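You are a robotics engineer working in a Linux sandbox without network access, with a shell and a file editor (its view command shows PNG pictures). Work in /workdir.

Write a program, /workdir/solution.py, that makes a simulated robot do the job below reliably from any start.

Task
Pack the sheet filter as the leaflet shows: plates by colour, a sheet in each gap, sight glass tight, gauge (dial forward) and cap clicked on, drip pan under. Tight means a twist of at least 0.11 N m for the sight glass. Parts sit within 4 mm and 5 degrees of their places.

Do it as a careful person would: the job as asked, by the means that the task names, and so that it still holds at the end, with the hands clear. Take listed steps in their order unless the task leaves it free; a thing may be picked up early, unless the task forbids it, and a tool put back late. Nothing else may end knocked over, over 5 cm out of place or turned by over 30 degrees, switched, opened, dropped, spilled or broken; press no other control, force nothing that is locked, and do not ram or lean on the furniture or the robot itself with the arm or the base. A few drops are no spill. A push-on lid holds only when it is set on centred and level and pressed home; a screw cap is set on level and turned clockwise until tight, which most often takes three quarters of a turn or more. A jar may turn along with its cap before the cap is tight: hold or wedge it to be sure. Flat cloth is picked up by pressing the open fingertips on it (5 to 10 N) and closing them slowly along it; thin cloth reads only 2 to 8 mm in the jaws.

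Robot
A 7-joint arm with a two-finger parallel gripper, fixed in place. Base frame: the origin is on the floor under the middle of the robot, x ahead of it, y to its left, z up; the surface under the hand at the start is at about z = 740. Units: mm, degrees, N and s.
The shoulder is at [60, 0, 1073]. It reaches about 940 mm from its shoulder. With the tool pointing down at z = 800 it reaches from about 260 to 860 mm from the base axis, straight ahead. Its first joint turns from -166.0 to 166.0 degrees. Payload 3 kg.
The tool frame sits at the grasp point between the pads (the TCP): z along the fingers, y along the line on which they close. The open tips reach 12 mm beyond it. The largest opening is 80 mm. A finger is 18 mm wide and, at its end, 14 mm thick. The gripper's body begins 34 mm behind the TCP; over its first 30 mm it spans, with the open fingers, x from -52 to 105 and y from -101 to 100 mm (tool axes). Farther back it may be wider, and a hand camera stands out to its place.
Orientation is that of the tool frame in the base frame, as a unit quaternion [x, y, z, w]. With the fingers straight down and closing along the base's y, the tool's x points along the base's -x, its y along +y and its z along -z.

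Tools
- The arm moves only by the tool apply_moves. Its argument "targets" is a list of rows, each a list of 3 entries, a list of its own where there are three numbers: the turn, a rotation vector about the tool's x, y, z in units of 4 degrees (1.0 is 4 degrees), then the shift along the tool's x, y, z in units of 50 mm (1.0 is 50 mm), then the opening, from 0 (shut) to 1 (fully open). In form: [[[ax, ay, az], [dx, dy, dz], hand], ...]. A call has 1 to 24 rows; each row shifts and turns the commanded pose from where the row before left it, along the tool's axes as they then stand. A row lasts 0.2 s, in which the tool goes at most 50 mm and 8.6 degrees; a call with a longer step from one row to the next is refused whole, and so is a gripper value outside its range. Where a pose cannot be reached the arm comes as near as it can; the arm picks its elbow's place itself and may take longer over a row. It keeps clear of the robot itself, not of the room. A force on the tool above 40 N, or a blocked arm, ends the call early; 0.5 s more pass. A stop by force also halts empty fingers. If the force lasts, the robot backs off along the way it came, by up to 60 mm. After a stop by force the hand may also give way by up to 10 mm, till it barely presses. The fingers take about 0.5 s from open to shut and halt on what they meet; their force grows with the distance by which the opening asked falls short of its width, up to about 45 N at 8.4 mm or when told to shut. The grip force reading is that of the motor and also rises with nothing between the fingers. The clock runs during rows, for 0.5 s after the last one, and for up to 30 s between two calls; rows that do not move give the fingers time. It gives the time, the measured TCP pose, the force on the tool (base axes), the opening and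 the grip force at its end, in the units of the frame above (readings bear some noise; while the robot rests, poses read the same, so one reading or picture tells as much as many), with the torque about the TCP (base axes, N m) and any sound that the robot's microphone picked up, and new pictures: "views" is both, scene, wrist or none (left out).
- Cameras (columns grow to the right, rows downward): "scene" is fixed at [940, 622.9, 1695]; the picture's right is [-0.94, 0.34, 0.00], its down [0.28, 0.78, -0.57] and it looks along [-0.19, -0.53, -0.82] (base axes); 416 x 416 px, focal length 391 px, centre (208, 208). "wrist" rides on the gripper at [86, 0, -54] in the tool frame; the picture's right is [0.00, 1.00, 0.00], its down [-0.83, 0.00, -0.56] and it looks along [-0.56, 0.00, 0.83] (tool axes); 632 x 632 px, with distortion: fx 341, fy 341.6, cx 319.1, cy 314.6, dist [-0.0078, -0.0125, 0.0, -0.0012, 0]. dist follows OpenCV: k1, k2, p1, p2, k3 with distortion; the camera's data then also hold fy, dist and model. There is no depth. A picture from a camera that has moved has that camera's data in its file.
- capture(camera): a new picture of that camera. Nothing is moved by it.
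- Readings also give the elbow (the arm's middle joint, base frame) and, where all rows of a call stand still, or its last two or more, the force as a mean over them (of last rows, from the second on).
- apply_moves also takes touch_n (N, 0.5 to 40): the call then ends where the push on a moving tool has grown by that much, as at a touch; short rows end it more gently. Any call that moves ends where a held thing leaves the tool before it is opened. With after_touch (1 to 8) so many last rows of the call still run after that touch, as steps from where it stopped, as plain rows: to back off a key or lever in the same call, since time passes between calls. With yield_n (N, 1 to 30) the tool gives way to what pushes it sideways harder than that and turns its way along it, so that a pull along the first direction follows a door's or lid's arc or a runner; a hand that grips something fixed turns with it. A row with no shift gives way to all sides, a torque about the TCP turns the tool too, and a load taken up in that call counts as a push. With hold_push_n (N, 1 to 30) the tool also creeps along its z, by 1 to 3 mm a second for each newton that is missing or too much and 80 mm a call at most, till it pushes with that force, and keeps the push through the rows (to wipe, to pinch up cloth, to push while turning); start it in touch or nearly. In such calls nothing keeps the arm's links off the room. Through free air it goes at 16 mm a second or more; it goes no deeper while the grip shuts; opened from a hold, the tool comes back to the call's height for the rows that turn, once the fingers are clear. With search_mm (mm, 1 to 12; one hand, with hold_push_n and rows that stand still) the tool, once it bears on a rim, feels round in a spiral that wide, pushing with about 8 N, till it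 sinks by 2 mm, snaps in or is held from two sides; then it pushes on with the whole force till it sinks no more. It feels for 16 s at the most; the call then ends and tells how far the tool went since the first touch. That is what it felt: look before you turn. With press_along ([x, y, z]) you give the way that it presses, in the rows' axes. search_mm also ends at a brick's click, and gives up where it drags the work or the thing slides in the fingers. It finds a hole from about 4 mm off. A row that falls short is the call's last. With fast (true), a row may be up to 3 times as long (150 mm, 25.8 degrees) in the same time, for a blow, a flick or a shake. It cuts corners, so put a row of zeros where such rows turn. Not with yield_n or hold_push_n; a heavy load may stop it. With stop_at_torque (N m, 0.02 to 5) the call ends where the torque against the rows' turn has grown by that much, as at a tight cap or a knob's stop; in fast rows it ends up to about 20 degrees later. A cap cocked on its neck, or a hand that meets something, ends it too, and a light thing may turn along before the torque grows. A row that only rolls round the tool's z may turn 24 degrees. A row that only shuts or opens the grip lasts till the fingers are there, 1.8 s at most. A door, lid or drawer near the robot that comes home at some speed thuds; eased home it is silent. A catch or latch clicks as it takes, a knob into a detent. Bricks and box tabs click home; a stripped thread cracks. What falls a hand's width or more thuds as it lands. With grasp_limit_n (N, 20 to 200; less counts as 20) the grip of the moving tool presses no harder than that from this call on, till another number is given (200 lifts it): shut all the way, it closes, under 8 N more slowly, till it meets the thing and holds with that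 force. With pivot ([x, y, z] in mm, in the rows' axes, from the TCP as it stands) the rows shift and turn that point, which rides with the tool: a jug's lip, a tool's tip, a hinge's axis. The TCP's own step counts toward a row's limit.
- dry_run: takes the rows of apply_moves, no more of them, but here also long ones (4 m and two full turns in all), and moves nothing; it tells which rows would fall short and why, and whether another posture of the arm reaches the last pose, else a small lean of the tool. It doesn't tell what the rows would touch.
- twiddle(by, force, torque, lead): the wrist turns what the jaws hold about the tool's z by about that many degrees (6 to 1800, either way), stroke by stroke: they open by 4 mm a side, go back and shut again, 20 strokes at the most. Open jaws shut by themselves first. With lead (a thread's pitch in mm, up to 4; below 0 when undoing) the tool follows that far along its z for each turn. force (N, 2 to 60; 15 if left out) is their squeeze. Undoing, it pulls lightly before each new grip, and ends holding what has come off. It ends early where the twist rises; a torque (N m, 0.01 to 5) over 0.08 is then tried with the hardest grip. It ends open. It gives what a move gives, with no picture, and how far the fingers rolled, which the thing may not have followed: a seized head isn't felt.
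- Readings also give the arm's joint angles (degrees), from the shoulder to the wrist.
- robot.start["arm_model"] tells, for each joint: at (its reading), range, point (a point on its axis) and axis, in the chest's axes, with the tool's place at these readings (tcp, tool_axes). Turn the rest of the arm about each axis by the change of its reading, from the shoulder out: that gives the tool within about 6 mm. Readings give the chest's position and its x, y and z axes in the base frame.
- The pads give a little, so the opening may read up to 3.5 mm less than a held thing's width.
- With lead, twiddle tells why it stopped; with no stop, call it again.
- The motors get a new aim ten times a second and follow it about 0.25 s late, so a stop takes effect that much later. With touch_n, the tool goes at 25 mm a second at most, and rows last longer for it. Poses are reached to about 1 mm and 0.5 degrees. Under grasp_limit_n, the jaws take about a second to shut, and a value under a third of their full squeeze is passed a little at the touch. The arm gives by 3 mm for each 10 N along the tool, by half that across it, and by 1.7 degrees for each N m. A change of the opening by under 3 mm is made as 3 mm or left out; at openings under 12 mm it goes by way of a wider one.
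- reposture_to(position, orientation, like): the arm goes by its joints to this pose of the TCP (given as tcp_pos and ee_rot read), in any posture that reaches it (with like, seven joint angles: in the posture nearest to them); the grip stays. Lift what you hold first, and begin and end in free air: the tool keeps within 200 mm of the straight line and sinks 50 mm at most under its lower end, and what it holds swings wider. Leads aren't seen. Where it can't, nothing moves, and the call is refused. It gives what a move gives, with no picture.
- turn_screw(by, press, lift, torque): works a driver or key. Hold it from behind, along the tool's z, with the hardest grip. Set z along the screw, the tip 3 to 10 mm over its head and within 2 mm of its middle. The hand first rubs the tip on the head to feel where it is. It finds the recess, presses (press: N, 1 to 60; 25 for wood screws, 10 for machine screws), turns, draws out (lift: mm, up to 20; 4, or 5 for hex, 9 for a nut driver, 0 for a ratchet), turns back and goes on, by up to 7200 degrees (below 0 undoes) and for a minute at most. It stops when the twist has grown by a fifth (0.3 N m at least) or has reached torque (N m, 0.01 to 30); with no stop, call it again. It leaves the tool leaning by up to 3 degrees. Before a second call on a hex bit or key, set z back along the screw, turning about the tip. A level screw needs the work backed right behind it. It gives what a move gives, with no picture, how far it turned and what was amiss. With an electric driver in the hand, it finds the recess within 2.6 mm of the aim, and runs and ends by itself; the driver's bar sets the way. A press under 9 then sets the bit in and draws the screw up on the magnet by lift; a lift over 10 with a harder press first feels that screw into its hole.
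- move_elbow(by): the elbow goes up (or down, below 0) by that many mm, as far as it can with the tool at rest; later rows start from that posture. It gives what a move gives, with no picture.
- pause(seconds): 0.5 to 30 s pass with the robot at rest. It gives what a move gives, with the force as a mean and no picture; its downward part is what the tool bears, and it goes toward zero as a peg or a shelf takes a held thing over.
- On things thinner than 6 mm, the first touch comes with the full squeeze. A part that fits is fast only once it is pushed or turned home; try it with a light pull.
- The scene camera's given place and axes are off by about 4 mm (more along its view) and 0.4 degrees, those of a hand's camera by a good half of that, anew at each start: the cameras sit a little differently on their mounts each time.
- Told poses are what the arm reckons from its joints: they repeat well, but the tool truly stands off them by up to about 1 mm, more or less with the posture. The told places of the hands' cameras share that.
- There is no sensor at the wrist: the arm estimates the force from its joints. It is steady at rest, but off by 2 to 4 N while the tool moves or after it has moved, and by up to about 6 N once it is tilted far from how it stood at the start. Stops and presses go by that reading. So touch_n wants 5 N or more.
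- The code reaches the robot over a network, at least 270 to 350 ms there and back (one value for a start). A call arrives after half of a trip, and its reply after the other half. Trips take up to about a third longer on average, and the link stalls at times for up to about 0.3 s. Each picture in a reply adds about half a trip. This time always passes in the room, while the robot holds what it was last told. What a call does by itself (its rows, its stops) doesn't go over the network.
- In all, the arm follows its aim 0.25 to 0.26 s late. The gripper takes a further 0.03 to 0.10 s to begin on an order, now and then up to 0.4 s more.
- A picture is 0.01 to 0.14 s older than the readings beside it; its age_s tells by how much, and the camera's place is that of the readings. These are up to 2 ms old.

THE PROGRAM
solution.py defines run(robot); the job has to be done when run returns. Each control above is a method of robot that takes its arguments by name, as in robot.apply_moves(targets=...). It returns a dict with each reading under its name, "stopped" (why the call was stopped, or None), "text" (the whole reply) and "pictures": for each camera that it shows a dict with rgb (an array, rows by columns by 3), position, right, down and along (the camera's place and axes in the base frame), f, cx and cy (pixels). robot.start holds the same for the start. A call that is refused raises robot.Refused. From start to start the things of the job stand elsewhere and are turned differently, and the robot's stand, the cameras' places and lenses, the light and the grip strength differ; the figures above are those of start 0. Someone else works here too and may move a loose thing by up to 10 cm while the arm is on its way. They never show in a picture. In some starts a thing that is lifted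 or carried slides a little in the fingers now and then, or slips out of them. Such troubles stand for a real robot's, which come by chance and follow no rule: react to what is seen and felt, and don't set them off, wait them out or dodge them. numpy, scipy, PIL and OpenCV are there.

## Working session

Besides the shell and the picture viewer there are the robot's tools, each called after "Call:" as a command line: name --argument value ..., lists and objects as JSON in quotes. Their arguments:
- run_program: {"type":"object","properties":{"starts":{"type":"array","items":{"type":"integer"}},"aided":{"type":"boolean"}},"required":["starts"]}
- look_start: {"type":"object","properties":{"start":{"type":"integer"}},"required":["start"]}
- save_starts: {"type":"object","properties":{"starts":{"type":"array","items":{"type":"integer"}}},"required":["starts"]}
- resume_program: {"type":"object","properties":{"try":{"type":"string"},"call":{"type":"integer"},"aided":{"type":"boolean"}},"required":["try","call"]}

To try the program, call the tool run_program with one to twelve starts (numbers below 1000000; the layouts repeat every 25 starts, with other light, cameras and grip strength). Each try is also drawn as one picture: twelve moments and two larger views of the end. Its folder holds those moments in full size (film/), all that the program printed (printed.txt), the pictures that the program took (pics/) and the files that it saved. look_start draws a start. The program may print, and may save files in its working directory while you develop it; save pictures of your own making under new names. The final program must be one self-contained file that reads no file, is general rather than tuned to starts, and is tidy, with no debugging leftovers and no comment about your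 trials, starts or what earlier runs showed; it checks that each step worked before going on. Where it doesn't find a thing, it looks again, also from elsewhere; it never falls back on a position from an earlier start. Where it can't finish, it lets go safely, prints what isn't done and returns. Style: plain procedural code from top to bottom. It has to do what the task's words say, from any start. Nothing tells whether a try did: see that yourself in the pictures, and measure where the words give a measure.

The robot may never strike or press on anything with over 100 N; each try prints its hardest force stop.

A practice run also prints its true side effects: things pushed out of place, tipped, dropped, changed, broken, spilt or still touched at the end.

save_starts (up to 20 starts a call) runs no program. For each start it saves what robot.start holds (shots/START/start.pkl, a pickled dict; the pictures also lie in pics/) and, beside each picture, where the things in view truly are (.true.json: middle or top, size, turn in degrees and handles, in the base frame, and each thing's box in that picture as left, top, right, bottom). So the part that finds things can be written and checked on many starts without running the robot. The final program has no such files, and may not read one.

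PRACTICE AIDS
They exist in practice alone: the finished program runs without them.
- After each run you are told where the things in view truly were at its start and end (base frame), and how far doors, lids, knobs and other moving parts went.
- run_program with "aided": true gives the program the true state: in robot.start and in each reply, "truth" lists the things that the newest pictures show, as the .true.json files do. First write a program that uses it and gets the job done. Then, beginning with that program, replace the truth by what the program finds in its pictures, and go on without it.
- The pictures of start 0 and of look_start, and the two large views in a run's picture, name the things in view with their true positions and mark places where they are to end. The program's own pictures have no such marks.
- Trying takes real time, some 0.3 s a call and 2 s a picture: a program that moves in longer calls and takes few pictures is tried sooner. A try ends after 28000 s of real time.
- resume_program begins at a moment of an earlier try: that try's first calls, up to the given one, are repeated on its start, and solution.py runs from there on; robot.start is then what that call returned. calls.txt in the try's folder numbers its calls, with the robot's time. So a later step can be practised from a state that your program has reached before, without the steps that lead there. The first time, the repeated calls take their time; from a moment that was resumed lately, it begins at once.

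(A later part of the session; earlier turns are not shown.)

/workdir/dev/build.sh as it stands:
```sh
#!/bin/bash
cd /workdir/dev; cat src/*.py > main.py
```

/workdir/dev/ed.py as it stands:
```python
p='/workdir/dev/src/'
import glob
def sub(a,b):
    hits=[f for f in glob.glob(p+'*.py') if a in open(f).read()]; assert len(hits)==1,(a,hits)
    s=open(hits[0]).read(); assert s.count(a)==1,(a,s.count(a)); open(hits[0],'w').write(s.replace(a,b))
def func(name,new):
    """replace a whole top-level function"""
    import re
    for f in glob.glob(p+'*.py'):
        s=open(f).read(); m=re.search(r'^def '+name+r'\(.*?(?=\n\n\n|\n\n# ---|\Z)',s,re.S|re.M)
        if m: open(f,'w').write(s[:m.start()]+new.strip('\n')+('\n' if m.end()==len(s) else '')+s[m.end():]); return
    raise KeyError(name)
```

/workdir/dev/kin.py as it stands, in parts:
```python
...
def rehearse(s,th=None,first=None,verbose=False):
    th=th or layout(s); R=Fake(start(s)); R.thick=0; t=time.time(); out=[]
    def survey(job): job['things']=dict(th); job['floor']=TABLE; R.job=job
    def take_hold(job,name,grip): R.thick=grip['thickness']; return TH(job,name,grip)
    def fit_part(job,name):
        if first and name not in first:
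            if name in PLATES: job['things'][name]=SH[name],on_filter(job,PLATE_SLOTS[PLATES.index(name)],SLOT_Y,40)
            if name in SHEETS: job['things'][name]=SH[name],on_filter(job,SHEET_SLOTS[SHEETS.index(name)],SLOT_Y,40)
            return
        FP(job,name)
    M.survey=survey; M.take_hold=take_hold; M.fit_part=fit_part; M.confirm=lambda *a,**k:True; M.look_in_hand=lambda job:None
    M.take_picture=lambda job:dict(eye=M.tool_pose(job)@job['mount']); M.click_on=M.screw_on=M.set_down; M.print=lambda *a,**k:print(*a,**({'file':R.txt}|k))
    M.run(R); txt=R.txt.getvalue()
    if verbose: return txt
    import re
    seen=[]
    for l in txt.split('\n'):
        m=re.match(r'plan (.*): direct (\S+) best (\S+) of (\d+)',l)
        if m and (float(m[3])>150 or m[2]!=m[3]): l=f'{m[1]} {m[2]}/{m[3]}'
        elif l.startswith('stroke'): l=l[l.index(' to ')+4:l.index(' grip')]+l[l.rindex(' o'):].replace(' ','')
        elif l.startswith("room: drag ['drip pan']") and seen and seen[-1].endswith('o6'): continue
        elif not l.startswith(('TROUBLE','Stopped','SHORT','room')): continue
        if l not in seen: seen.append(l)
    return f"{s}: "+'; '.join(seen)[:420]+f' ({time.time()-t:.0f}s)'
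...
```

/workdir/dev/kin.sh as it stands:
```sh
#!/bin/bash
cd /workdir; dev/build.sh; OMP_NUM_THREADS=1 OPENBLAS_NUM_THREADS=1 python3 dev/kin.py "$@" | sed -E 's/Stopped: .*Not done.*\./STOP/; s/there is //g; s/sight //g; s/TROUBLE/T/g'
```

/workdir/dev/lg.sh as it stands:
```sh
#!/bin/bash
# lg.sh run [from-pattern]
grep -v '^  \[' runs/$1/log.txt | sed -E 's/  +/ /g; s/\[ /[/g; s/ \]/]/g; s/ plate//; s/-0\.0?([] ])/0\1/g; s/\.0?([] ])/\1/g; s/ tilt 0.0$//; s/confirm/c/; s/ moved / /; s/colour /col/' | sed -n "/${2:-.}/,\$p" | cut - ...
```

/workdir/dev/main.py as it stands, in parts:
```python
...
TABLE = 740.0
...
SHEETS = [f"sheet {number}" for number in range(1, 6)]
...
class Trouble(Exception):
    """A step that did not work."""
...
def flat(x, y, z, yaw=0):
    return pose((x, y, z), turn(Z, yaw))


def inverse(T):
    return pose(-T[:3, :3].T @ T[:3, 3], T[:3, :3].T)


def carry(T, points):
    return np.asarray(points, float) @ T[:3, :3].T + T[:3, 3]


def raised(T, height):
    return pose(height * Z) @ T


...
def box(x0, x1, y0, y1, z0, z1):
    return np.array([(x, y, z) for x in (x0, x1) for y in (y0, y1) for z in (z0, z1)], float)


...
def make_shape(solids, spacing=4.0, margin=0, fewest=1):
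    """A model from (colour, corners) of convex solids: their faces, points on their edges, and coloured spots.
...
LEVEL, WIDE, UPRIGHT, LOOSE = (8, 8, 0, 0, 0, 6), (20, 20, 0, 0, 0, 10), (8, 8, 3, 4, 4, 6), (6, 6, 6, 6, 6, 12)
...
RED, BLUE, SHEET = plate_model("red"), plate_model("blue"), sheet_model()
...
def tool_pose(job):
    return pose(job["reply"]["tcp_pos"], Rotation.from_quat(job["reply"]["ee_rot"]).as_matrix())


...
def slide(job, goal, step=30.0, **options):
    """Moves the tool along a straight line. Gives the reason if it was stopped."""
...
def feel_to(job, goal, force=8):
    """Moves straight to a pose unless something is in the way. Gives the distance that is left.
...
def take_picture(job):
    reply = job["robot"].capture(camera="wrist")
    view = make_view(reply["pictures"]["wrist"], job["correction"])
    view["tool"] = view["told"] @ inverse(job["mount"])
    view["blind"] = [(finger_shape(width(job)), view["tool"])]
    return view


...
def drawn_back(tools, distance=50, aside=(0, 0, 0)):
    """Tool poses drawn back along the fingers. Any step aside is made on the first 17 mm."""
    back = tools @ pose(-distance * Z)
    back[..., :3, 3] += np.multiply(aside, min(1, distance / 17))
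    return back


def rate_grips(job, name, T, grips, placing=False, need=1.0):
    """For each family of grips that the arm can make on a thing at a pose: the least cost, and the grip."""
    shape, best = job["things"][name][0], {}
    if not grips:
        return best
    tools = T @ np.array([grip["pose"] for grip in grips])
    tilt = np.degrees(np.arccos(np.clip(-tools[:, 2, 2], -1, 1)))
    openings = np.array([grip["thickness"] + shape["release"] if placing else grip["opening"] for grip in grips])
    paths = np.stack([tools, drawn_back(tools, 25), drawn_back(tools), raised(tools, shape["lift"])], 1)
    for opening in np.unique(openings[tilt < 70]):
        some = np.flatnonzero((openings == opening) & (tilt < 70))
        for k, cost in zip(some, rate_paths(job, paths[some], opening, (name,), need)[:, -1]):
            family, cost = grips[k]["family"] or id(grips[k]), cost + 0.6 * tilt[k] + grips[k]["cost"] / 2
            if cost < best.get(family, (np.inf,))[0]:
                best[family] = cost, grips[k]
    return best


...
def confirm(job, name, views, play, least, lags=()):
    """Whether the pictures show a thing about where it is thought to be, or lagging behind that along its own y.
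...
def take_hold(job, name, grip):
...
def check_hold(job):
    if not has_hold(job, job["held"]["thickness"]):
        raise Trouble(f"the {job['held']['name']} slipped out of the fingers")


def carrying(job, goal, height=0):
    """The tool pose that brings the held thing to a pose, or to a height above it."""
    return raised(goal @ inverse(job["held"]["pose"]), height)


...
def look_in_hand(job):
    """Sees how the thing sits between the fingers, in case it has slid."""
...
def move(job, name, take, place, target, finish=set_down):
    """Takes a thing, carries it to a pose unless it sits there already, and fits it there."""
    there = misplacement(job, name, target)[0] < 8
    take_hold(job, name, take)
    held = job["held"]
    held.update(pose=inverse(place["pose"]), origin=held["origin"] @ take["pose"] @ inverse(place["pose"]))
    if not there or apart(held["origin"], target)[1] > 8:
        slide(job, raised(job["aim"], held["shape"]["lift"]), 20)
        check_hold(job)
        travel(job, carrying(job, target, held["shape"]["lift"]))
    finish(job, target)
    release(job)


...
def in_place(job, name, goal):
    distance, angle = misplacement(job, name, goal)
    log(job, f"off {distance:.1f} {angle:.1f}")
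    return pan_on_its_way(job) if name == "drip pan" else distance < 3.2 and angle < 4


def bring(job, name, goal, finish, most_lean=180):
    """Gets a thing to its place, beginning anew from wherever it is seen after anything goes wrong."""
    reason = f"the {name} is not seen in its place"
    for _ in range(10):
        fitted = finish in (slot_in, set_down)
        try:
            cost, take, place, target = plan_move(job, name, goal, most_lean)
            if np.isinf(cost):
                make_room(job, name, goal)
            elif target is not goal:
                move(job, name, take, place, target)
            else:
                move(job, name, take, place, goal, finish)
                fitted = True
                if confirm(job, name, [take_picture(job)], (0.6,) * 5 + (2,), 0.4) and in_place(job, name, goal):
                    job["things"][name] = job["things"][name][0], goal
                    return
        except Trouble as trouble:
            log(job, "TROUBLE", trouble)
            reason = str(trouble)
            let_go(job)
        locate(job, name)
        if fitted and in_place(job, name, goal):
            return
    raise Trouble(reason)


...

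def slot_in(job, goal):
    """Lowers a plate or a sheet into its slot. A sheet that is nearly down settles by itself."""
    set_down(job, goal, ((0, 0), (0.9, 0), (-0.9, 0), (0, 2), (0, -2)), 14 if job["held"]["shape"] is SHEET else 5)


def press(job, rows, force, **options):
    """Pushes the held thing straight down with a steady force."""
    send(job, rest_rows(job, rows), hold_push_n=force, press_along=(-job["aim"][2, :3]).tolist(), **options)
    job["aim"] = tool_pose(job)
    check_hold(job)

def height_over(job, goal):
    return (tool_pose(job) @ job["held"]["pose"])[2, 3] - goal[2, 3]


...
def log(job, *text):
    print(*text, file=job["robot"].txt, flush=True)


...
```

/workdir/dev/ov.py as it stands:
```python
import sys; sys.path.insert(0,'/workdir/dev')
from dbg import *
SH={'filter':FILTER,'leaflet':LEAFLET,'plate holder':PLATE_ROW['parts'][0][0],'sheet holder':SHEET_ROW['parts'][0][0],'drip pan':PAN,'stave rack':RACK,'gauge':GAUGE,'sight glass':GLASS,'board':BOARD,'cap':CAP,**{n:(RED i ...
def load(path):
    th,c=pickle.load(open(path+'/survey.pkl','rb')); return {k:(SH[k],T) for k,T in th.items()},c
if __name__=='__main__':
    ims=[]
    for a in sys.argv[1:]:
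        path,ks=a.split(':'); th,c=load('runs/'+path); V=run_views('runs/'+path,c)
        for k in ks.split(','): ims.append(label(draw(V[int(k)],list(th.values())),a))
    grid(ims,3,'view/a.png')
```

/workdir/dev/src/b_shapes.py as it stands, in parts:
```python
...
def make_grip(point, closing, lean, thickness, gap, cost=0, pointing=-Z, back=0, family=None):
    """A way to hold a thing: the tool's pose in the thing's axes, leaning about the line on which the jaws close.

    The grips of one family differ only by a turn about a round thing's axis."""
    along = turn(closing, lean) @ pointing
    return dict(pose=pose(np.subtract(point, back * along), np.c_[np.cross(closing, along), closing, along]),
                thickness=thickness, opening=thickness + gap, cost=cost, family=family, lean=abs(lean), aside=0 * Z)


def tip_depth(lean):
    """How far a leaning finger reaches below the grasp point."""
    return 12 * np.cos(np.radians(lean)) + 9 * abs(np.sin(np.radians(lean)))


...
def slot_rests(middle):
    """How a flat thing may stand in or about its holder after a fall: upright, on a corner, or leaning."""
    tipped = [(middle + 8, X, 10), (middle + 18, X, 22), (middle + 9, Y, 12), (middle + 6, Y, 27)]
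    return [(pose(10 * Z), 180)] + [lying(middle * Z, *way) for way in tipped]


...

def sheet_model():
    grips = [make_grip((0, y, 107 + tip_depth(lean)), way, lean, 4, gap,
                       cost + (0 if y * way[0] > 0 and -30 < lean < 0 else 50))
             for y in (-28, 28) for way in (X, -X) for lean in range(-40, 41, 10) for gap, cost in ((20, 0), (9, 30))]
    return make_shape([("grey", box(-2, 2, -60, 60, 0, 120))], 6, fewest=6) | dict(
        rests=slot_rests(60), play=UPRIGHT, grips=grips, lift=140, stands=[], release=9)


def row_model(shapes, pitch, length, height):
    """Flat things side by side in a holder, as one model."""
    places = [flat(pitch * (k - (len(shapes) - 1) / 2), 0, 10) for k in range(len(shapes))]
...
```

View /workdir/runs/027_start45/film.png

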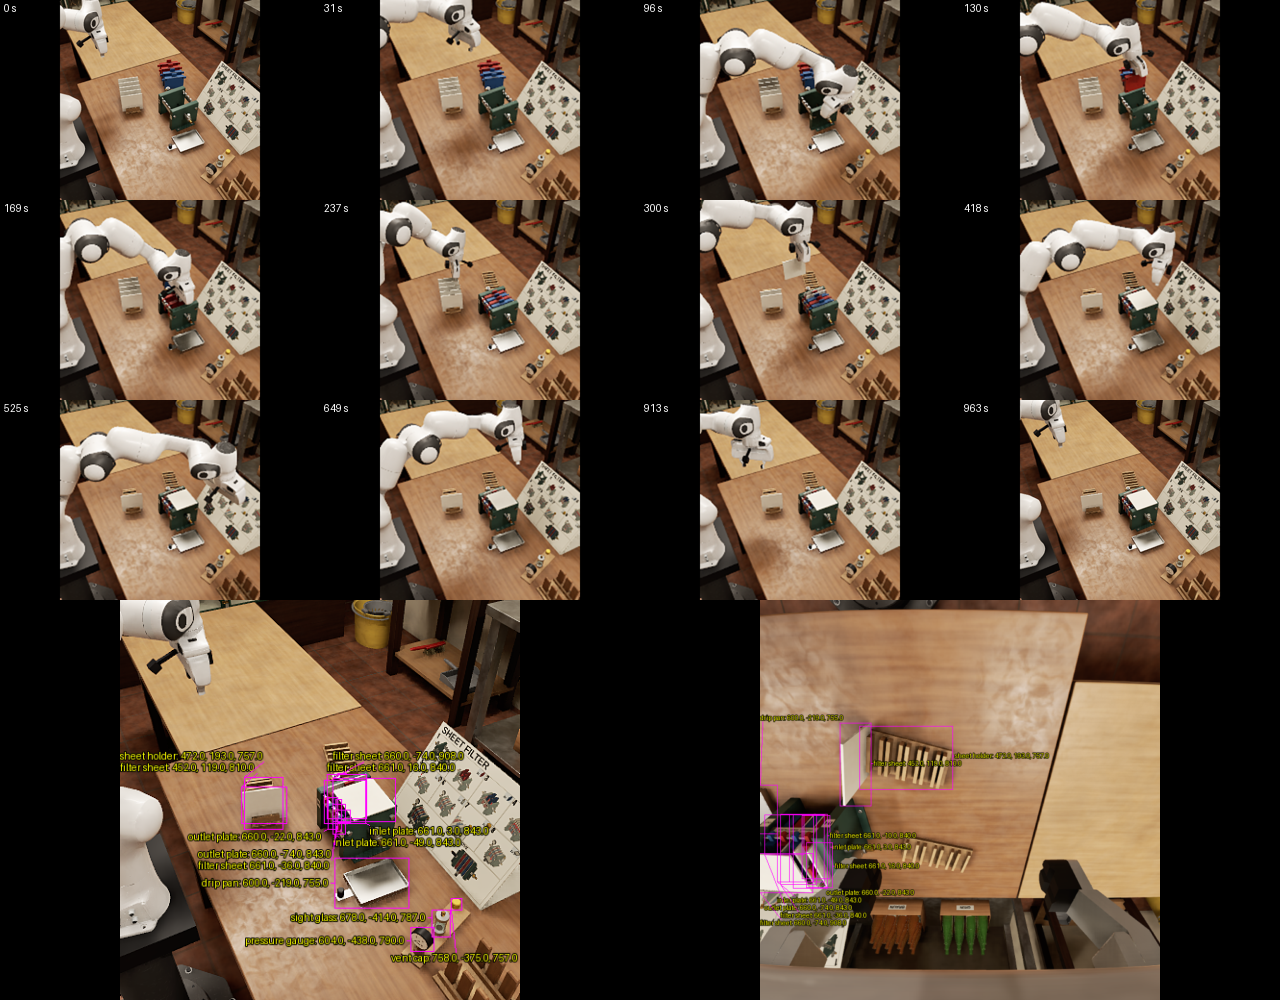

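```bash
cd /workdir/dev; cat > /tmp/e4.py <<'EOF'
from ed import *
func('sheet_model','''
def sheet_model():
    """A sheet is best taken deep in the jaws. It then slides the last bit of its way into the filter by itself."""
    grips = [make_grip((0, y, 107 - drop + tip_depth(lean)), way, lean, 4, gap,
                       cost + 4 * (16 - drop) + (0 if y * way[0] > 0 and -30 < lean < 0 else 50)) | dict(drop=drop)
             for y in (-28, 28) for way in (X, -X) for lean in range(-40, 41, 10) for gap, cost in ((20, 0), (9, 30))
             for drop in (16, 8, 0)]
    return make_shape([("grey", box(-2, 2, -60, 60, 0, 120))], 6, fewest=6) | dict(
        rests=slot_rests(60), play=UPRIGHT, grips=grips, lift=140, stands=[], release=9)
''')
sub('''                thickness=thickness, opening=thickness + gap, cost=cost, family=family, lean=abs(lean), aside=0 * Z)''',
'''                thickness=thickness, opening=thickness + gap, cost=cost, family=family, lean=abs(lean), aside=0 * Z,
                drop=0)''')
sub('''    paths = np.stack([tools, drawn_back(tools, 25), drawn_back(tools), raised(tools, shape["lift"])], 1)''',
'''    lifted = raised(tools, shape["lift"])
    tools[:, 2, 3] += [placing * grip["drop"] for grip in grips]
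    paths = np.stack([tools, drawn_back(tools, 25), drawn_back(tools), lifted], 1)''')
func('set_down','''
def set_down(job, goal, nudges=((0, 0),), slack=9, ledge=TABLE):
    """Lowers the held thing to a pose, or till the fingertips are at the height of a ledge. If it meets something on
    the way, lifts it and tries again a little aside."""
    for x, y in nudges:
        look_in_hand(job)
        aim, lift = goal @ flat(x, y, 0), job["held"]["shape"]["lift"]
        slide(job, carrying(job, aim, lift))
        slide(job, carrying(job, aim, lift - 22))
        tips = carry(carrying(job, aim), box(-9, 9, 0, 0, 12, 12))[:, 2].min()
        left = feel_to(job, carrying(job, aim, max(-1.5, ledge - tips)))
        check_hold(job)
        log(job, f"set down left {left:.1f} over {height_over(job, goal):.1f}")
        if left < slack:
            return
        slide(job, carrying(job, aim, lift))
    raise Trouble(f"the {job['held']['name']} doesn't go down")
''')
func('slot_in','''
def slot_in(job, goal):
    """Lowers a plate into its slot, or a sheet into its gap."""
    held, nudges = job["held"], ((0, 0), (0.9, 0), (-0.9, 0), (0, 2), (0, -2))
    if held["shape"] is SHEET:
        set_down(job, goal, nudges, ledge=TABLE + 146.5)
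        held["pose"] = inverse(tool_pose(job)) @ goal
    else:
        set_down(job, goal, nudges, 5)
''')
sub('''                if confirm(job, name, [take_picture(job)], (0.6,) * 5 + (2,), 0.4) and in_place(job, name, goal):''',
'''                seen = name not in SHEETS and confirm(job, name, [take_picture(job)], (0.6,) * 5 + (2,), 0.4)
                if seen and in_place(job, name, goal):''')
EOF
PYTHONPATH=. python3 /tmp/e4.py; ./build.sh; cat kin.py | head -60; (timeout 550 ./kin.sh 0,7,11,20,22 2>&1 | tail -20)
```

```text
"""Kinematic rehearsal of the whole job on the 25 layouts, with perfect sight"""
import sys,io,time,os; sys.path.insert(0,'/workdir/dev')
from ov import *
import main as M
PLATE_SLOTS,SHEET_SLOTS,SLOT_Y=(-39,13,-13,39),(-52,-26,0,26,52),-1.6
FO=pickle.load(open('/workdir/dev/found.pkl','rb'))
def layout(s):
    f=f'/workdir/dev/surveys/{s}.pkl'; d=FO[s]
    if os.path.exists(f): th={k:(SH[k],T) for k,T in pickle.load(open(f,'rb'))[0].items()}
    else:
        th={n:(SH[n],d.get(k,lying(33*Z,20,X,90)[0])) for n,k in (('filter','filter'),('leaflet','leaflet'),('drip pan','pan'),('stave rack','rack'),('gauge','gauge'),('sight glass','glass'),('board','board'))}
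        for row,k,names in ((PLATE_ROW,'plates',['plate holder']+PLATES),(SHEET_ROW,'sheets',['sheet holder']+SHEETS)):
            for n,(shape,pl) in zip(names,row['parts']): th[n]=shape,d[k]@pl@flat(0,0,0,180*(angle_between(d[k][:3,0],d['filter'][:3,0])>90))
    th['board']=BOARD,facing_front(dict(things=th),th['board'][1])
    th.setdefault('cap',(CAP,d.get('cap',np.eye(4)))); tr=truth(s)
    for n,k in (('pressure gauge','gauge'),('sight glass','sight glass'),('vent cap','cap')):
        if n in tr:
            t=tr[n][0]; S,T=th[k]
            if t['tilt']<3: T=flat(0,0,0,t['yaw'] if k!='gauge' or abs((t['yaw']-yaw_of(T)+180)%360-180)<90 else t['yaw']+180)
            elif abs(angle_between(T[:3,2],Z)-t['tilt'])>8: T=flat(0,0,0,t['yaw'])@pose(axes=turn(X,t['tilt'])); print('guessed',s,k)
            th[k]=S,pose(np.array(t['centre'])-carry(T,S['middle']))@T
    return th
class Refused(Exception): pass
class Fake:
    Refused=Refused
    def __init__(s,st):
        s.start=st; s.arm=make_arm(st); s.q=np.array(st['joint angles'],float); s.w=80.; s.txt=io.StringIO(); s.n=0; s.job=None; s.worst=99
        s.T=pose(st['tcp_pos'],Rotation.from_quat(st['ee_rot']).as_matrix())
    def reply(s,**k):
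        s.n+=1
        return {'tcp_pos':s.T[:3,3].tolist(),'ee_rot':Rotation.from_matrix(s.T[:3,:3]).as_quat().tolist(),'grip_width':s.w,'joint angles':s.q.tolist(),'stopped':None,'heard':'snap'}|k
    def apply_moves(s,targets,**o):
        for r,d,h in targets:
            s.T=s.T@pose(np.array(d)*50,Rotation.from_rotvec(np.array(r)*4,degrees=True).as_matrix())
            q,ok=solve_joints(s.arm,s.T[None],s.q[None],14); s.q=q[0]
            if not ok[0]: print('SHORT',s.T[:3,3].round(),s.q.round(),file=s.txt)
            s.w=max(h*80,s.thick) if h==0 else h*80
        return s.reply()
    def reposture_to(s,position,orientation,like):
        s.T=pose(position,Rotation.from_quat(orientation).as_matrix()); s.q=np.array(like); return s.reply()
    def twiddle(s,**k): s.w=40; return s.reply(stopped='torque')
def rehearse(s,th=None,first=None,verbose=False):
    th=th or layout(s); R=Fake(start(s)); R.thick=0; t=time.time(); out=[]
    def survey(job): job['things']=dict(th); job['floor']=TABLE; R.job=job
    def take_hold(job,name,grip): R.thick=grip['thickness']; return TH(job,name,grip)
    def fit_part(job,name):
        if first and name not in first:
            if name in PLATES: job['things'][name]=SH[name],on_filter(job,PLATE_SLOTS[PLATES.index(name)],SLOT_Y,40)
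            if name in SHEETS: job['things'][name]=SH[name],on_filter(job,SHEET_SLOTS[SHEETS.index(name)],SLOT_Y,40)
            return
        FP(job,name)
    M.survey=survey; M.take_hold=take_hold; M.fit_part=fit_part; M.confirm=lambda *a,**k:True; M.look_in_hand=lambda job:None
    M.take_picture=lambda job:dict(eye=M.tool_pose(job)@job['mount']); M.click_on=M.screw_on=M.set_down; M.print=lambda *a,**k:print(*a,**({'file':R.txt}|k))
    M.run(R); txt=R.txt.getvalue()
    if verbose: return txt
    import re
    seen=[]
    for l in txt.split('\n'):
        m=re.match(r'plan (.*): direct (\S+) best (\S+) of (\d+)',l)
        if m and (float(m[3])>150 or m[2]!=m[3]): l=f'{m[1]} {m[2]}/{m[3]}'
0: drip pan inf/166; gauge inf/inf; room: drag ['board', 'gauge', 'glass', 'cap'] [-20.  35.   0.] lean 15; glass inf/205; glass inf/127; -160o22; -145o22; -119o22; -74o6.0; room: drag ['drip pan'] [-0. 45.  0.] lean 15; -41o6.0; room: drag ['drip pan'] [-0. 33.  0.] lean 4; -23o0 (57s)
7: gauge inf/inf; room: drag ['board', 'gauge', 'glass', 'cap'] [-10.  39.   0.] lean 8; glass inf/218; glass inf/128; -101o22; -44o36; -20o0 (60s)
11: drip pan inf/inf; room: drag ['drip pan'] [-28.  28.   0.] lean 15; room: drag ['drip pan'] [10. 39.  0.] lean 8; T no way to hold the drip pan; T again: no way to hold the drip pan; STOP (289s)
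20: -65o36; -23o36 (84s)
22: glass inf/253; glass inf/144; -166o6.0; room: drag ['drip pan'] [-0. 12.  0.] lean 0; -154o6.0; -145o6.0; room: drag ['drip pan'] [-0.  9.  0.] lean 0; -130o6.0; room: drag ['drip pan'] [ 0. 15.  0.] lean 4; -122o22; -107o6.0; room: drag ['drip pan'] [-0. 15.  0.] lean 0; -80o6.0; room: drag ['drip pan'] [-0. 27.  0.] lean 15; -53o6.0; room: drag ['drip pan'] [ 0. 27.  0.] lean 8; -41o6.0; room: drag ['dr (72s)
```

```bash
cd /workdir/dev; cat > /tmp/e5.py <<'EOF'
from ed import *
sub('''    take_hold(job, name, take)
    held = job["held"]''','''    take_hold(job, name, take)
    log(job, f"took {name} lean {take['lean']} drop {take['drop']} o{take['opening']}")
    held = job["held"]''')
EOF
PYTHONPATH=. python3 /tmp/e5.py; ./build.sh; python3 -c "import main"
```

```text
(no output)
```

Call:
run_program --starts '[50,51,57,39,44,48,49,70]'

```text
start 50: the program ran to its end; ended at 1007 s after 496 calls; force stops 0; side effects: none; picture: runs/028_start50/film.png
truly, at the start (base frame, mm): inlet plate middle [532.0, -252.0, 813.0], turned 98.0 degrees; outlet plate middle [518.0, -153.0, 813.0], turned 98.0 degrees; inlet plate middle [525.0, -203.0, 813.0], turned 98.0 degrees; outlet plate middle [510.0, -104.0, 813.0], turned 98.0 degrees; filter sheet middle [809.0, -257.0, 810.0], turned 77.0 degrees; filter sheet middle [818.0, -220.0, 810.0], turned 77.0 degrees; filter sheet middle [826.0, -183.0, 810.0], turned 77.0 degrees; filter sheet middle [834.0, -146.0, 810.0], turned 77.0 degrees; filter sheet middle [842.0, -109.0, 810.0], turned 77.0 degrees; drip pan middle [791.0, 313.0, 755.0], turned 76.0 degrees; pressure gauge middle [838.0, 453.0, 790.0], turned 76.0 degrees; sight glass middle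 [775.0, 454.0, 763.0], turned 151.0 degrees; vent cap middle [695.0, 489.0, 757.0], turned 76.0 degrees; leaflet middle [450.0, 321.0, 873.0], turned 92.0 degrees
truly, at the end (base frame, mm): inlet plate middle [690.0, 47.0, 843.0], turned 90.0 degrees; outlet plate middle [689.0, 72.0, 843.0], turned 90.0 degrees; inlet plate middle [690.0, 99.0, 843.0], turned 90.0 degrees; outlet plate middle [689.0, 124.0, 843.0], turned 90.0 degrees; filter sheet middle [691.0, 33.0, 840.0], turned 90.0 degrees; filter sheet middle [690.0, 59.0, 840.0], turned 90.0 degrees; filter sheet middle [690.0, 85.0, 840.0], turned 90.0 degrees; filter sheet middle [690.0, 112.0, 840.0], turned 90.0 degrees; filter sheet middle [690.0, 137.0, 840.0], turned 90.0 degrees; drip pan middle [711.0, 86.0, 755.0], turned 90.0 degrees; pressure gauge middle [688.0, -29.0, 895.0], turned 90.0 degrees; sight glass middle [690.0, 199.0, 891.0], turned -62.0 degrees; vent cap middle [690.0, 199.0, 928.0], turned 95.0 degrees; leaflet middle [450.0, 321.0, 873.0], turned 92.0 degrees
The filter is packed.
785

start 51: the program ran to its end; ended at 779 s after 372 calls; force stops 0; side effects: none; picture: runs/028_start51/film.png
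truly, at the start (base frame, mm): inlet plate middle [545.0, -409.0, 813.0], turned 118.0 degrees; outlet plate middle [499.0, -321.0, 813.0], turned 118.0 degrees; inlet plate middle [522.0, -365.0, 813.0], turned 118.0 degrees; outlet plate middle [475.0, -277.0, 813.0], turned 118.0 degrees; filter sheet middle [784.0, -365.0, 810.0], turned 120.0 degrees; filter sheet middle [765.0, -332.0, 810.0], turned 120.0 degrees; filter sheet middle [746.0, -299.0, 810.0], turned 120.0 degrees; filter sheet middle [727.0, -266.0, 810.0], turned 120.0 degrees; filter sheet middle [709.0, -233.0, 810.0], turned 120.0 degrees; drip pan middle [745.0, 156.0, 755.0], turned 112.0 degrees; pressure gauge middle [750.0, 375.0, 751.0], turned 69.0 degrees; sight glass middle [699.0, 324.0, 787.0], turned 74.0 degrees; vent cap middle [640.0, 360.0, 757.0], turned 171.0 degrees; plate holder middle [510.0, -343.0, 753.0], turned 118.0 degrees; leaflet middle [426.0, 101.0, 873.0], turned 94.0 degrees; sheet holder middle [746.0, -299.0, 757.0], turned 120.0 degrees
truly, at the end (base frame, mm): inlet plate middle [640.0, -103.0, 843.0], turned 90.0 degrees; outlet plate middle [640.0, -78.0, 843.0], turned 90.0 degrees; inlet plate middle [640.0, -51.0, 843.0], turned 90.0 degrees; outlet plate middle [639.0, -26.0, 843.0], turned 90.0 degrees; filter sheet middle [640.0, -118.0, 840.0], turned 90.0 degrees; filter sheet middle [639.0, -90.0, 840.0], turned 90.0 degrees; filter sheet middle [640.0, -65.0, 840.0], turned 91.0 degrees; filter sheet middle [639.0, -39.0, 840.0], turned 90.0 degrees; filter sheet middle [640.0, -13.0, 840.0], turned 90.0 degrees; drip pan middle [659.0, -65.0, 755.0], turned 90.0 degrees; pressure gauge middle [638.0, -179.0, 895.0], turned 87.0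 degrees; sight glass middle [640.0, 49.0, 891.0], turned 29.0 degrees; vent cap middle [640.0, 49.0, 928.0], turned -171.0 degrees; plate holder middle [510.0, -343.0, 753.0], turned 118.0 degrees; leaflet middle [426.0, 101.0, 873.0], turned 94.0 degrees
The filter is packed.
698

start 57: the program ran to its end; ended at 881 s after 404 calls; force stops 0; side effects: none; picture: runs/028_start57/film.png
truly, at the start (base frame, mm): inlet plate middle [296.0, -417.0, 813.0], turned 65.0 degrees; outlet plate middle [338.0, -326.0, 813.0], turned 65.0 degrees; inlet plate middle [317.0, -371.0, 813.0], turned 65.0 degrees; outlet plate middle [359.0, -280.0, 813.0], turned 65.0 degrees; filter sheet middle [474.0, -573.0, 810.0], turned 61.0 degrees; filter sheet middle [493.0, -540.0, 810.0], turned 61.0 degrees; filter sheet middle [511.0, -507.0, 810.0], turned 61.0 degrees; filter sheet middle [530.0, -473.0, 810.0], turned 61.0 degrees; filter sheet middle [548.0, -440.0, 810.0], turned 61.0 degrees; drip pan middle [795.0, -160.0, 755.0], turned 54.0 degrees; pressure gauge middle [950.0, -144.0, 790.0], turned 32.0 degrees; sight glass middle [904.0, -98.0, 763.0], turned -148.0 degrees; vent cap middle [872.0, -19.0, 757.0], turned 32.0 degrees; leaflet middle [532.0, 17.0, 873.0], turned 51.0 degrees
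truly, at the end (base frame, mm): inlet plate middle [556.0, -278.0, 843.0], turned 45.0 degrees; outlet plate middle [574.0, -261.0, 843.0], turned 45.0 degrees; inlet plate middle [592.0, -241.0, 843.0], turned 45.0 degrees; outlet plate middle [610.0, -223.0, 843.0], turned 45.0 degrees; filter sheet middle [546.0, -289.0, 840.0], turned 45.0 degrees; filter sheet middle [565.0, -270.0, 840.0], turned 45.0 degrees; filter sheet middle [582.0, -251.0, 840.0], turned 45.0 degrees; filter sheet middle [601.0, -233.0, 840.0], turned 45.0 degrees; filter sheet middle [619.0, -214.0, 840.0], turned 45.0 degrees; drip pan middle [595.0, -265.0, 755.0], turned 45.0 degrees; pressure gauge middle [501.0, -330.0, 895.0], turned 47.0 degrees; sight glass middle [664.0, -170.0, 891.0], turned -91.0 degrees; vent cap middle [664.0, -170.0, 928.0], turned -13.0 degrees; leaflet middle [532.0, 17.0, 873.0], turned 51.0 degrees
The filter is packed.
746

start 39: the program ran to its end; ended at 1089 s after 477 calls; force stops 0; side effects: none; picture: runs/028_start39/film.png
truly, at the start (base frame, mm): inlet plate middle [223.0, -420.0, 813.0], turned 30.0 degrees; outlet plate middle [309.0, -370.0, 813.0], turned 30.0 degrees; inlet plate middle [266.0, -395.0, 813.0], turned 30.0 degrees; outlet plate middle [353.0, -345.0, 813.0], turned 30.0 degrees; filter sheet middle [430.0, -619.0, 810.0], turned 46.0 degrees; filter sheet middle [456.0, -592.0, 810.0], turned 46.0 degrees; filter sheet middle [483.0, -564.0, 810.0], turned 46.0 degrees; filter sheet middle [509.0, -537.0, 810.0], turned 46.0 degrees; filter sheet middle [535.0, -509.0, 810.0], turned 46.0 degrees; drip pan middle [756.0, -258.0, 755.0], turned 10.0 degrees; pressure gauge middle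 [946.0, -122.0, 759.0], turned -128.0 degrees; sight glass middle [890.0, -96.0, 787.0], turned 44.0 degrees; vent cap middle [845.0, -32.0, 757.0], turned 74.0 degrees; leaflet middle [602.0, 71.0, 873.0], turned 51.0 degrees; oak stave middle [872.0, 91.0, 800.0], turned 45.0 degrees
truly, at the end (base frame, mm): inlet plate middle [520.0, -312.0, 843.0], turned 45.0 degrees; outlet plate middle [540.0, -296.0, 843.0], turned 45.0 degrees; inlet plate middle [558.0, -277.0, 843.0], turned 45.0 degrees; outlet plate middle [576.0, -258.0, 843.0], turned 45.0 degrees; filter sheet middle [584.0, -250.0, 840.0], turned 45.0 degrees; filter sheet middle [566.0, -267.0, 840.0], turned 45.0 degrees; filter sheet middle [547.0, -286.0, 840.0], turned 45.0 degrees; filter sheet middle [530.0, -304.0, 840.0], turned 45.0 degrees; filter sheet middle [512.0, -322.0, 840.0], turned 45.0 degrees; drip pan middle [561.0, -299.0, 755.0], turned 45.0 degrees; pressure gauge middle [466.0, -365.0, 895.0], turned 45.0 degrees; sight glass middle [629.0, -206.0, 891.0], turned -167.0 degrees; vent cap middle [629.0, -206.0, 928.0], turned -157.0 degrees; leaflet middle [602.0, 71.0, 873.0], turned 51.0 degrees
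The filter is packed.
940

start 44: the program ran to its end; ended at 1019 s after 469 calls; force stops 0; side effects: none; picture: runs/028_start44/film.png
truly, at the start (base frame, mm): inlet plate middle [499.0, -110.0, 813.0], turned 96.0 degrees; outlet plate middle [488.0, -11.0, 813.0], turned 96.0 degrees; inlet plate middle [493.0, -60.0, 813.0], turned 96.0 degrees; outlet plate middle [482.0, 39.0, 813.0], turned 96.0 degrees; filter sheet middle [641.0, -249.0, 810.0], turned 56.0 degrees; filter sheet middle [662.0, -218.0, 810.0], turned 56.0 degrees; filter sheet middle [683.0, -186.0, 810.0], turned 56.0 degrees; filter sheet middle [704.0, -155.0, 810.0], turned 56.0 degrees; filter sheet middle [726.0, -123.0, 810.0], turned 56.0 degrees; drip pan middle [754.0, 329.0, 755.0], turned 88.0 degrees; pressure gauge middle [622.0, 409.0, 764.0], turned -148.0 degrees; sight glass middle [720.0, 517.0, 787.0], turned 63.0 degrees; vent cap middle [658.0, 549.0, 757.0], turned 63.0 degrees; plate holder middle [491.0, -35.0, 753.0], turned 96.0 degrees; sheet holder middle [683.0, -186.0, 757.0], turned 56.0 degrees
truly, at the end (base frame, mm): inlet plate middle [690.0, 97.0, 843.0], turned 90.0 degrees; outlet plate middle [688.0, 122.0, 843.0], turned 90.0 degrees; inlet plate middle [690.0, 149.0, 843.0], turned 90.0 degrees; outlet plate middle [690.0, 174.0, 843.0], turned 90.0 degrees; filter sheet middle [690.0, 187.0, 840.0], turned 90.0 degrees; filter sheet middle [690.0, 161.0, 840.0], turned 90.0 degrees; filter sheet middle [689.0, 135.0, 840.0], turned 90.0 degrees; filter sheet middle [690.0, 109.0, 840.0], turned 90.0 degrees; filter sheet middle [689.0, 82.0, 840.0], turned 90.0 degrees; drip pan middle [708.0, 135.0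, 755.0], turned 89.0 degrees; pressure gauge middle [688.0, 21.0, 895.0], turned 90.0 degrees; sight glass middle [690.0, 249.0, 891.0], turned -68.0 degrees; vent cap middle [690.0, 249.0, 928.0], turned 120.0 degrees; plate holder middle [491.0, -35.0, 753.0], turned 96.0 degrees
The filter is packed.
779

start 48: the program ran to its end; ended at 796 s after 353 calls; force stops 0; side effects: none; picture: runs/028_start48/film.png
truly, at the start (base frame, mm): inlet plate middle [848.0, 201.0, 813.0], turned -102.0 degrees; outlet plate middle [827.0, 103.0, 813.0], turned -102.0 degrees; inlet plate middle [838.0, 152.0, 813.0], turned -102.0 degrees; outlet plate middle [816.0, 55.0, 813.0], turned -102.0 degrees; filter sheet middle [559.0, 152.0, 810.0], turned -72.0 degrees; filter sheet middle [571.0, 116.0, 810.0], turned -72.0 degrees; filter sheet middle [583.0, 80.0, 810.0], turned -72.0 degrees; filter sheet middle [595.0, 44.0, 810.0], turned -72.0 degrees; filter sheet middle [607.0, 8.0, 810.0], turned -72.0 degrees; drip pan middle [545.0, -319.0, 755.0], turned -75.0 degrees; pressure gauge middle [544.0, -449.0, 756.0], turned 83.0 degrees; sight glass middle [615.0, -481.0, 787.0], turned -81.0 degrees; vent cap middle [684.0, -469.0, 757.0], turned -81.0 degrees
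truly, at the end (base frame, mm): inlet plate middle [661.0, -97.0, 843.0], turned -90.0 degrees; outlet plate middle [660.0, -121.0, 843.0], turned -90.0 degrees; inlet plate middle [661.0, -149.0, 843.0], turned -90.0 degrees; outlet plate middle [660.0, -174.0, 843.0], turned -90.0 degrees; filter sheet middle [660.0, -187.0, 840.0], turned -90.0 degrees; filter sheet middle [660.0, -161.0, 840.0], turned -90.0 degrees; filter sheet middle [661.0, -135.0, 840.0], turned -90.0 degrees; filter sheet middle [660.0, -109.0, 840.0], turned -90.0 degrees; filter sheet middle [661.0, -83.0, 840.0], turned -90.0 degrees; drip pan middle [641.0, -135.0, 755.0], turned -90.0 degrees; pressure gauge middle [662.0, -21.0, 895.0], turned -90.0 degrees; sight glass middle [660.0, -249.0, 891.0], turned -49.0 degrees; vent cap middle [660.0, -249.0, 928.0], turned 81.0 degrees
The filter is packed.
760

start 49: the program ran to its end; ended at 837 s after 389 calls; force stops 0; side effects: none; picture: runs/028_start49/film.png
truly, at the start (base frame, mm): inlet plate middle [450.0, -124.0, 813.0], turned 114.0 degrees; outlet plate middle [409.0, -33.0, 813.0], turned 114.0 degrees; inlet plate middle [430.0, -78.0, 813.0], turned 114.0 degrees; outlet plate middle [389.0, 13.0, 813.0], turned 114.0 degrees; filter sheet middle [644.0, -106.0, 810.0], turned 107.0 degrees; filter sheet middle [633.0, -69.0, 810.0], turned 107.0 degrees; filter sheet middle [622.0, -33.0, 810.0], turned 107.0 degrees; filter sheet middle [611.0, 4.0, 810.0], turned 107.0 degrees; filter sheet middle [600.0, 40.0, 810.0], turned 107.0 degrees; drip pan middle [622.0, 471.0, 755.0], turned 98.0 degrees; pressure gauge middle [682.0, 593.0, 790.0], turned 79.0 degrees; sight glass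 middle [593.0, 599.0, 764.0], turned 110.0 degrees; vent cap middle [538.0, 622.0, 757.0], turned 79.0 degrees; plate holder middle [420.0, -56.0, 753.0], turned 114.0 degrees; leaflet middle [341.0, 509.0, 873.0], turned 89.0 degrees; sheet holder middle [622.0, -33.0, 757.0], turned 107.0 degrees
truly, at the end (base frame, mm): inlet plate middle [540.0, 197.0, 843.0], turned 90.0 degrees; outlet plate middle [541.0, 222.0, 843.0], turned 90.0 degrees; inlet plate middle [539.0, 249.0, 843.0], turned 90.0 degrees; outlet plate middle [541.0, 274.0, 843.0], turned 90.0 degrees; filter sheet middle [539.0, 183.0, 840.0], turned 90.0 degrees; filter sheet middle [539.0, 210.0, 840.0], turned 90.0 degrees; filter sheet middle [539.0, 234.0, 840.0], turned 90.0 degrees; filter sheet middle [540.0, 261.0, 840.0], turned 90.0 degrees; filter sheet middle [540.0, 286.0, 840.0], turned 90.0 degrees; drip pan middle [560.0, 235.0, 755.0], turned 90.0 degrees; pressure gauge middle [538.0, 121.0, 895.0], turned 90.0 degrees; sight glass middle [540.0, 349.0, 891.0], turned -66.0 degrees; vent cap middle [540.0, 349.0, 928.0], turned -145.0 degrees; plate holder middle [420.0, -56.0, 753.0], turned 114.0 degrees
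The filter is packed.
746

start 70: the program ran to its end; ended at 494 s after 238 calls; force stops 0; side effects: none; picture: runs/028_start70/film.png
truly, at the start (base frame, mm): inlet plate middle [796.0, 316.0, 813.0], turned -106.0 degrees; outlet plate middle [769.0, 220.0, 813.0], turned -106.0 degrees; inlet plate middle [782.0, 268.0, 813.0], turned -106.0 degrees; outlet plate middle [755.0, 172.0, 813.0], turned -106.0 degrees; filter sheet middle [491.0, 266.0, 810.0], turned -105.0 degrees; filter sheet middle [482.0, 229.0, 810.0], turned -105.0 degrees; filter sheet middle [472.0, 193.0, 810.0], turned -105.0 degrees; filter sheet middle [462.0, 156.0, 810.0], turned -105.0 degrees; filter sheet middle [452.0, 119.0, 810.0], turned -105.0 degrees; drip pan middle [600.0, -219.0, 755.0], turned -94.0 degrees; pressure gauge middle [604.0, -438.0, 790.0], turned -72.0 degrees; sight glass middle [678.0, -414.0, 787.0], turned -72.0 degrees; vent cap middle [759.0, -375.0, 757.0], turned -4.0 degrees
truly, at the end (base frame, mm): inlet plate middle [660.0, 3.0, 843.0], turned -90.0 degrees; outlet plate middle [661.0, -22.0, 843.0], turned -90.0 degrees; inlet plate middle [660.0, -49.0, 843.0], turned -90.0 degrees; outlet plate middle [659.0, -73.0, 843.0], turned -90.0 degrees; filter sheet middle [661.0, 17.0, 840.0], turned -90.0 degrees; filter sheet middle [659.0, -10.0, 840.0], turned -90.0 degrees; filter sheet middle [661.0, -35.0, 840.0], turned -90.0 degrees; filter sheet middle [661.0, -61.0, 840.0], turned -90.0 degrees; filter sheet middle [661.0, -87.0, 840.0], turned -90.0 degrees; drip pan middle [600.0, -219.0, 755.0], turned -94.0 degrees; pressure gauge middle [604.0, -438.0, 790.0], turned -72.0 degrees; sight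 glass middle [678.0, -414.0, 787.0], turned -72.0 degrees; vent cap middle [759.0, -375.0, 757.0], turned -4.0 degrees
Stopped: there is no pose to look from. Not done: gauge, sight glass, cap, drip pan.
413
```

```bash
cd /workdir; dev/lg.sh 028_start70 | head -24; dev/lg.sh 028_start70 | tail -8; python3 dev/sm.py 028 650; grep -h "^took sheet" runs/028*/log.txt | cut -d' ' -f4- | sort | uniq -c; grep -h "confirm2 sheet" runs/028*/log.txt | sed -E 's/.*colour [0-9.]+ ([0-9.]+) .*/\1/' | sort -n | head -5
```

```text
filter 0.46 [662.3 -34.8 740] yaw -90
ports 0.42 0.81
leaflet 0.74 [168.1 245.5 0] yaw 0
plate holder 0.67 [-278.4 113.6 0] yaw -16.1
sheet holder 0.58 [-227.4 -190.2 0] yaw -15.1
drip pan 0.75 [184.3 -61.8 0] yaw -3.7
stave rack 0.53 [579.8 -4.4 0] yaw -180
filter 0.50 [662.3 -34.9 740] yaw -90
gauge 0.10 [69.1 -2.6 5.1] yaw -165.8 tilt 68.0
gauge 0.24 [471 -55.7 6.9] yaw 12.6 tilt 66.0
gauge 0.29 [382.2 386.4 15.1] yaw 64.7 tilt 88.0
sight glass 0.47 [378.9 15.4 8.3] yaw 97.9 tilt 0.3
board 0.39 [380.1 11.6 0] yaw -162
cap 0.53 [340.1 96.5 8.7] yaw 90
plan first red: direct 52 best 52 of 1 here 19 there 48
c1 first red [0 0] col0.93 0.90 [-350.4 134.5 10] yaw -16.1
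took first red lean 10 drop 0 o30
in hand first red 0.85 [-0.9 -0.2 0.5] [-0.1 0.1 -0.1]
set down left 0 over -0.2
c1 first red [0.6 0.3] col0.99 0.84 [-38.8 -0.8 39.4] yaw 0 tilt 0.3
off 0.7 0.3
plan second red: direct 15 best 15 of 1 here 24 there 47
c1 second red [0.2 0] col0.99 0.88 [-302.5 120.5 10] yaw -16.1
took second red lean 0 drop 0 o30
plan sheet 5: direct 48 best 48 of 1 here 176 there 144
c1 sheet 5 [0.4 0.1] col0.95 0.97 [-153.9 -210.2 10] yaw -15
took sheet 5 lean 10 drop 16 o24
in hand sheet 5 0.97 [-0.1 -0.3 0.1] [-0.1 -0.2 -0.1]
set down left 0 over 14.9
c2 sheet 5 [1.9 0.9] col0.10 0.89 [53.6 -0.7 40.3] yaw -0.1 tilt 0.9
off 1.2 0.9
TROUBLE again: there is no pose to look from
## 028_start39 gauge 0.33; sight glass 0.34; 2 sheet 1 mv5.2 col0.56 sh0.97; sheet 1 off 3.1 2.0; 2 sheet 5 mv3.8 col0.64 sh0.97; plan gauge: direct inf best 373 of 385 here 1 there 312; TROUBLE something is in the fingers' way to the gauge; plan gauge: direct inf best 375 of 385 here 1 there 312; TROUBLE something is in the fingers' way to the gauge; plan gauge: direct inf best 377 of 385 here 1 there 312; TROUBLE something is in the fingers' way to the gauge; plan gauge: direct inf best 378 of 385 here 1 there 312;    refused reposture_to it found no way there; nothing moved; STOP gauge  [283] stopped in row 3: the held thing left the tool; the commanded 
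## 028_start44 plan gauge: direct inf best 167 of 193 here 2 there 246; 2 gauge mv3.1 col0.95 sh0.76; plan sight glass: direct inf best 94 of 55 here 8 there 1; room: drag; 2 cap mv2.1 col0.33 sh0.18; stroke -178 to -160 grip [-253515] lean 0 o60; stroke -162 to -138 grip [-251415] lean 0 o60; room: drag; 1 drip pan mv10.1 col0.56 sh0.86; stroke -148 to -127 grip [-50 -2617] lean 4 o22; stroke -128 to -104 grip [-50 -3316] lean 0 o22; stroke -105 to -67 grip [-12 -9242] lean 15 o60; room: drag; stroke -68 to -41 grip [-12 -9241] lean 4 o60; room: drag; stroke -41 to -26 grip [ -7 -9918] lean 00 o0; stroke -24 to -20 grip [ -22 -100 19] lean 60 o30
## 028_start48 2 sheet 1 mv3.9 col0.59 sh0.96; 2 sheet 4 mv4.8 col0.64 sh0.99; sheet 4 off 2.7 2.1; plan gauge: direct inf best 404 of 385 here 60 there 329; 1 gauge mv1.0 col0.88 sh0.1; 2 gauge mv5.7 col0.66 sh0.78; stroke -178 to -20 grip [0 -8121] lean 30 o36
## 028_start49 2 sheet 2 mv3.1 col0.71 sh0.92; 2 sheet 4 mv4.0 col0.64 sh0.93; 2 sight glass mv3.7 col0.55 sh0.34; plan sight glass: direct inf best 217 of 109 here 6 there 1; plan sight glass: direct inf best 128 of 55 here 13 there 1; 1 cap mv4.4 col0.0 sh0.12; TROUBLE the cap is not where it was; 2 cap mv0.3 col0.0 sh0.04; stroke -178 to -44 grip [0 -8118] lean 0 o36; stroke -43 to -20 grip [0 -8121] lean 30 o36
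## 028_start50 2 sheet 1 mv4.2 col0.73 sh0.96; 2 sheet 2 mv4.3 col0.67 sh0.91; 2 sheet 3 mv4.3 col0.07 sh0.86; 2 sheet 4 mv3.1 col0.07 sh0.84; 2 sheet 5 mv5.0 col0.67 sh0.98; plan drip pan: direct inf best 166 of 33 here 86 there 19; drip pan off 329.9 179.9;    refused reposture_to it found no way there; nothing moved; room: drag; 2 gauge mv8.3 col0.43 sh0.24; 1 gauge mv1.8 col0.55 sh0.44; 2 sight glass mv1.1 col0.6 sh0.37; plan sight glass: direct inf best 211 of 109 here 6 there 1; plan sight glass: direct inf best 126 of 55 here 17 there 1; 2 cap mv3.6 col0.4 sh0.18; 1 cap mv1.6 col0.08 sh0.32; 2 cap mv3.4 col0.68 sh0.85; stroke -179 to -161 grip [-50 9
## 028_start51 2 sheet 1 mv6.1 col0.57 sh0.99; sheet 1 off 3.0 2.9; plan gauge: direct inf best 290 of 193 here 8 there 229; gauge set down left 3.1 over 1.5; 2 gauge mv3.3 col0.92 sh0.62; 1 gauge mv0.9 col0.84 sh0.5; hand gauge 0.5 2.6 -0.2 2 -0.3 -3.9 0.3; 1 gauge mv0.8 col0.71 sh0.35; 2 gauge mv7.2 col0.93 sh0.79; stroke -178 to -110 grip [ 50 -3316] lean 0 o22; stroke -109 to -50 grip [0 -8118] lean 0 o36; stroke -52 to -20 grip [ 0 -101 19] lean 90 o0
## 028_start57 filter 0.39; board 0.37; cap 0.35; 2 sheet 3 mv3.2 col0.66 sh0.94; room: drag; hand gauge 0.57 1.4 -1.1 0.4 -5.2 -3.9 2.2; 1 gauge mv1.4 col0.84 sh0.15; 2 gauge mv4.7 col0.96 sh0.8; 2 sight glass mv6.2 col0.59 sh0.73; plan sight glass: direct inf best 225 of 109 here 2 there 1; hand sight glass 0.52 -1.2 -0.2 -0.5 -0 5.8 -0.1; plan sight glass: direct inf best 126 of 55 here 17 there 1; hand sight glass 0.85 -4.5 -0.2 3.9 -0.1 0.3 -0.1; stroke -178 to -101 grip [-50 -3317] lean 4 o22; stroke -102 to -44 grip [0 -8118] lean 0 o36; stroke -44 to -20 grip [ 0 -101 24] lean 90 o0
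## 028_start70 gauge 0.10; gauge 0.24; gauge 0.29; board 0.39; TROUBLE again: there is no pose to look from
     39 lean 10 drop 16 o24
      1 lean 10 drop 8 o24
0.83
0.84
0.86
0.89
0.89
```

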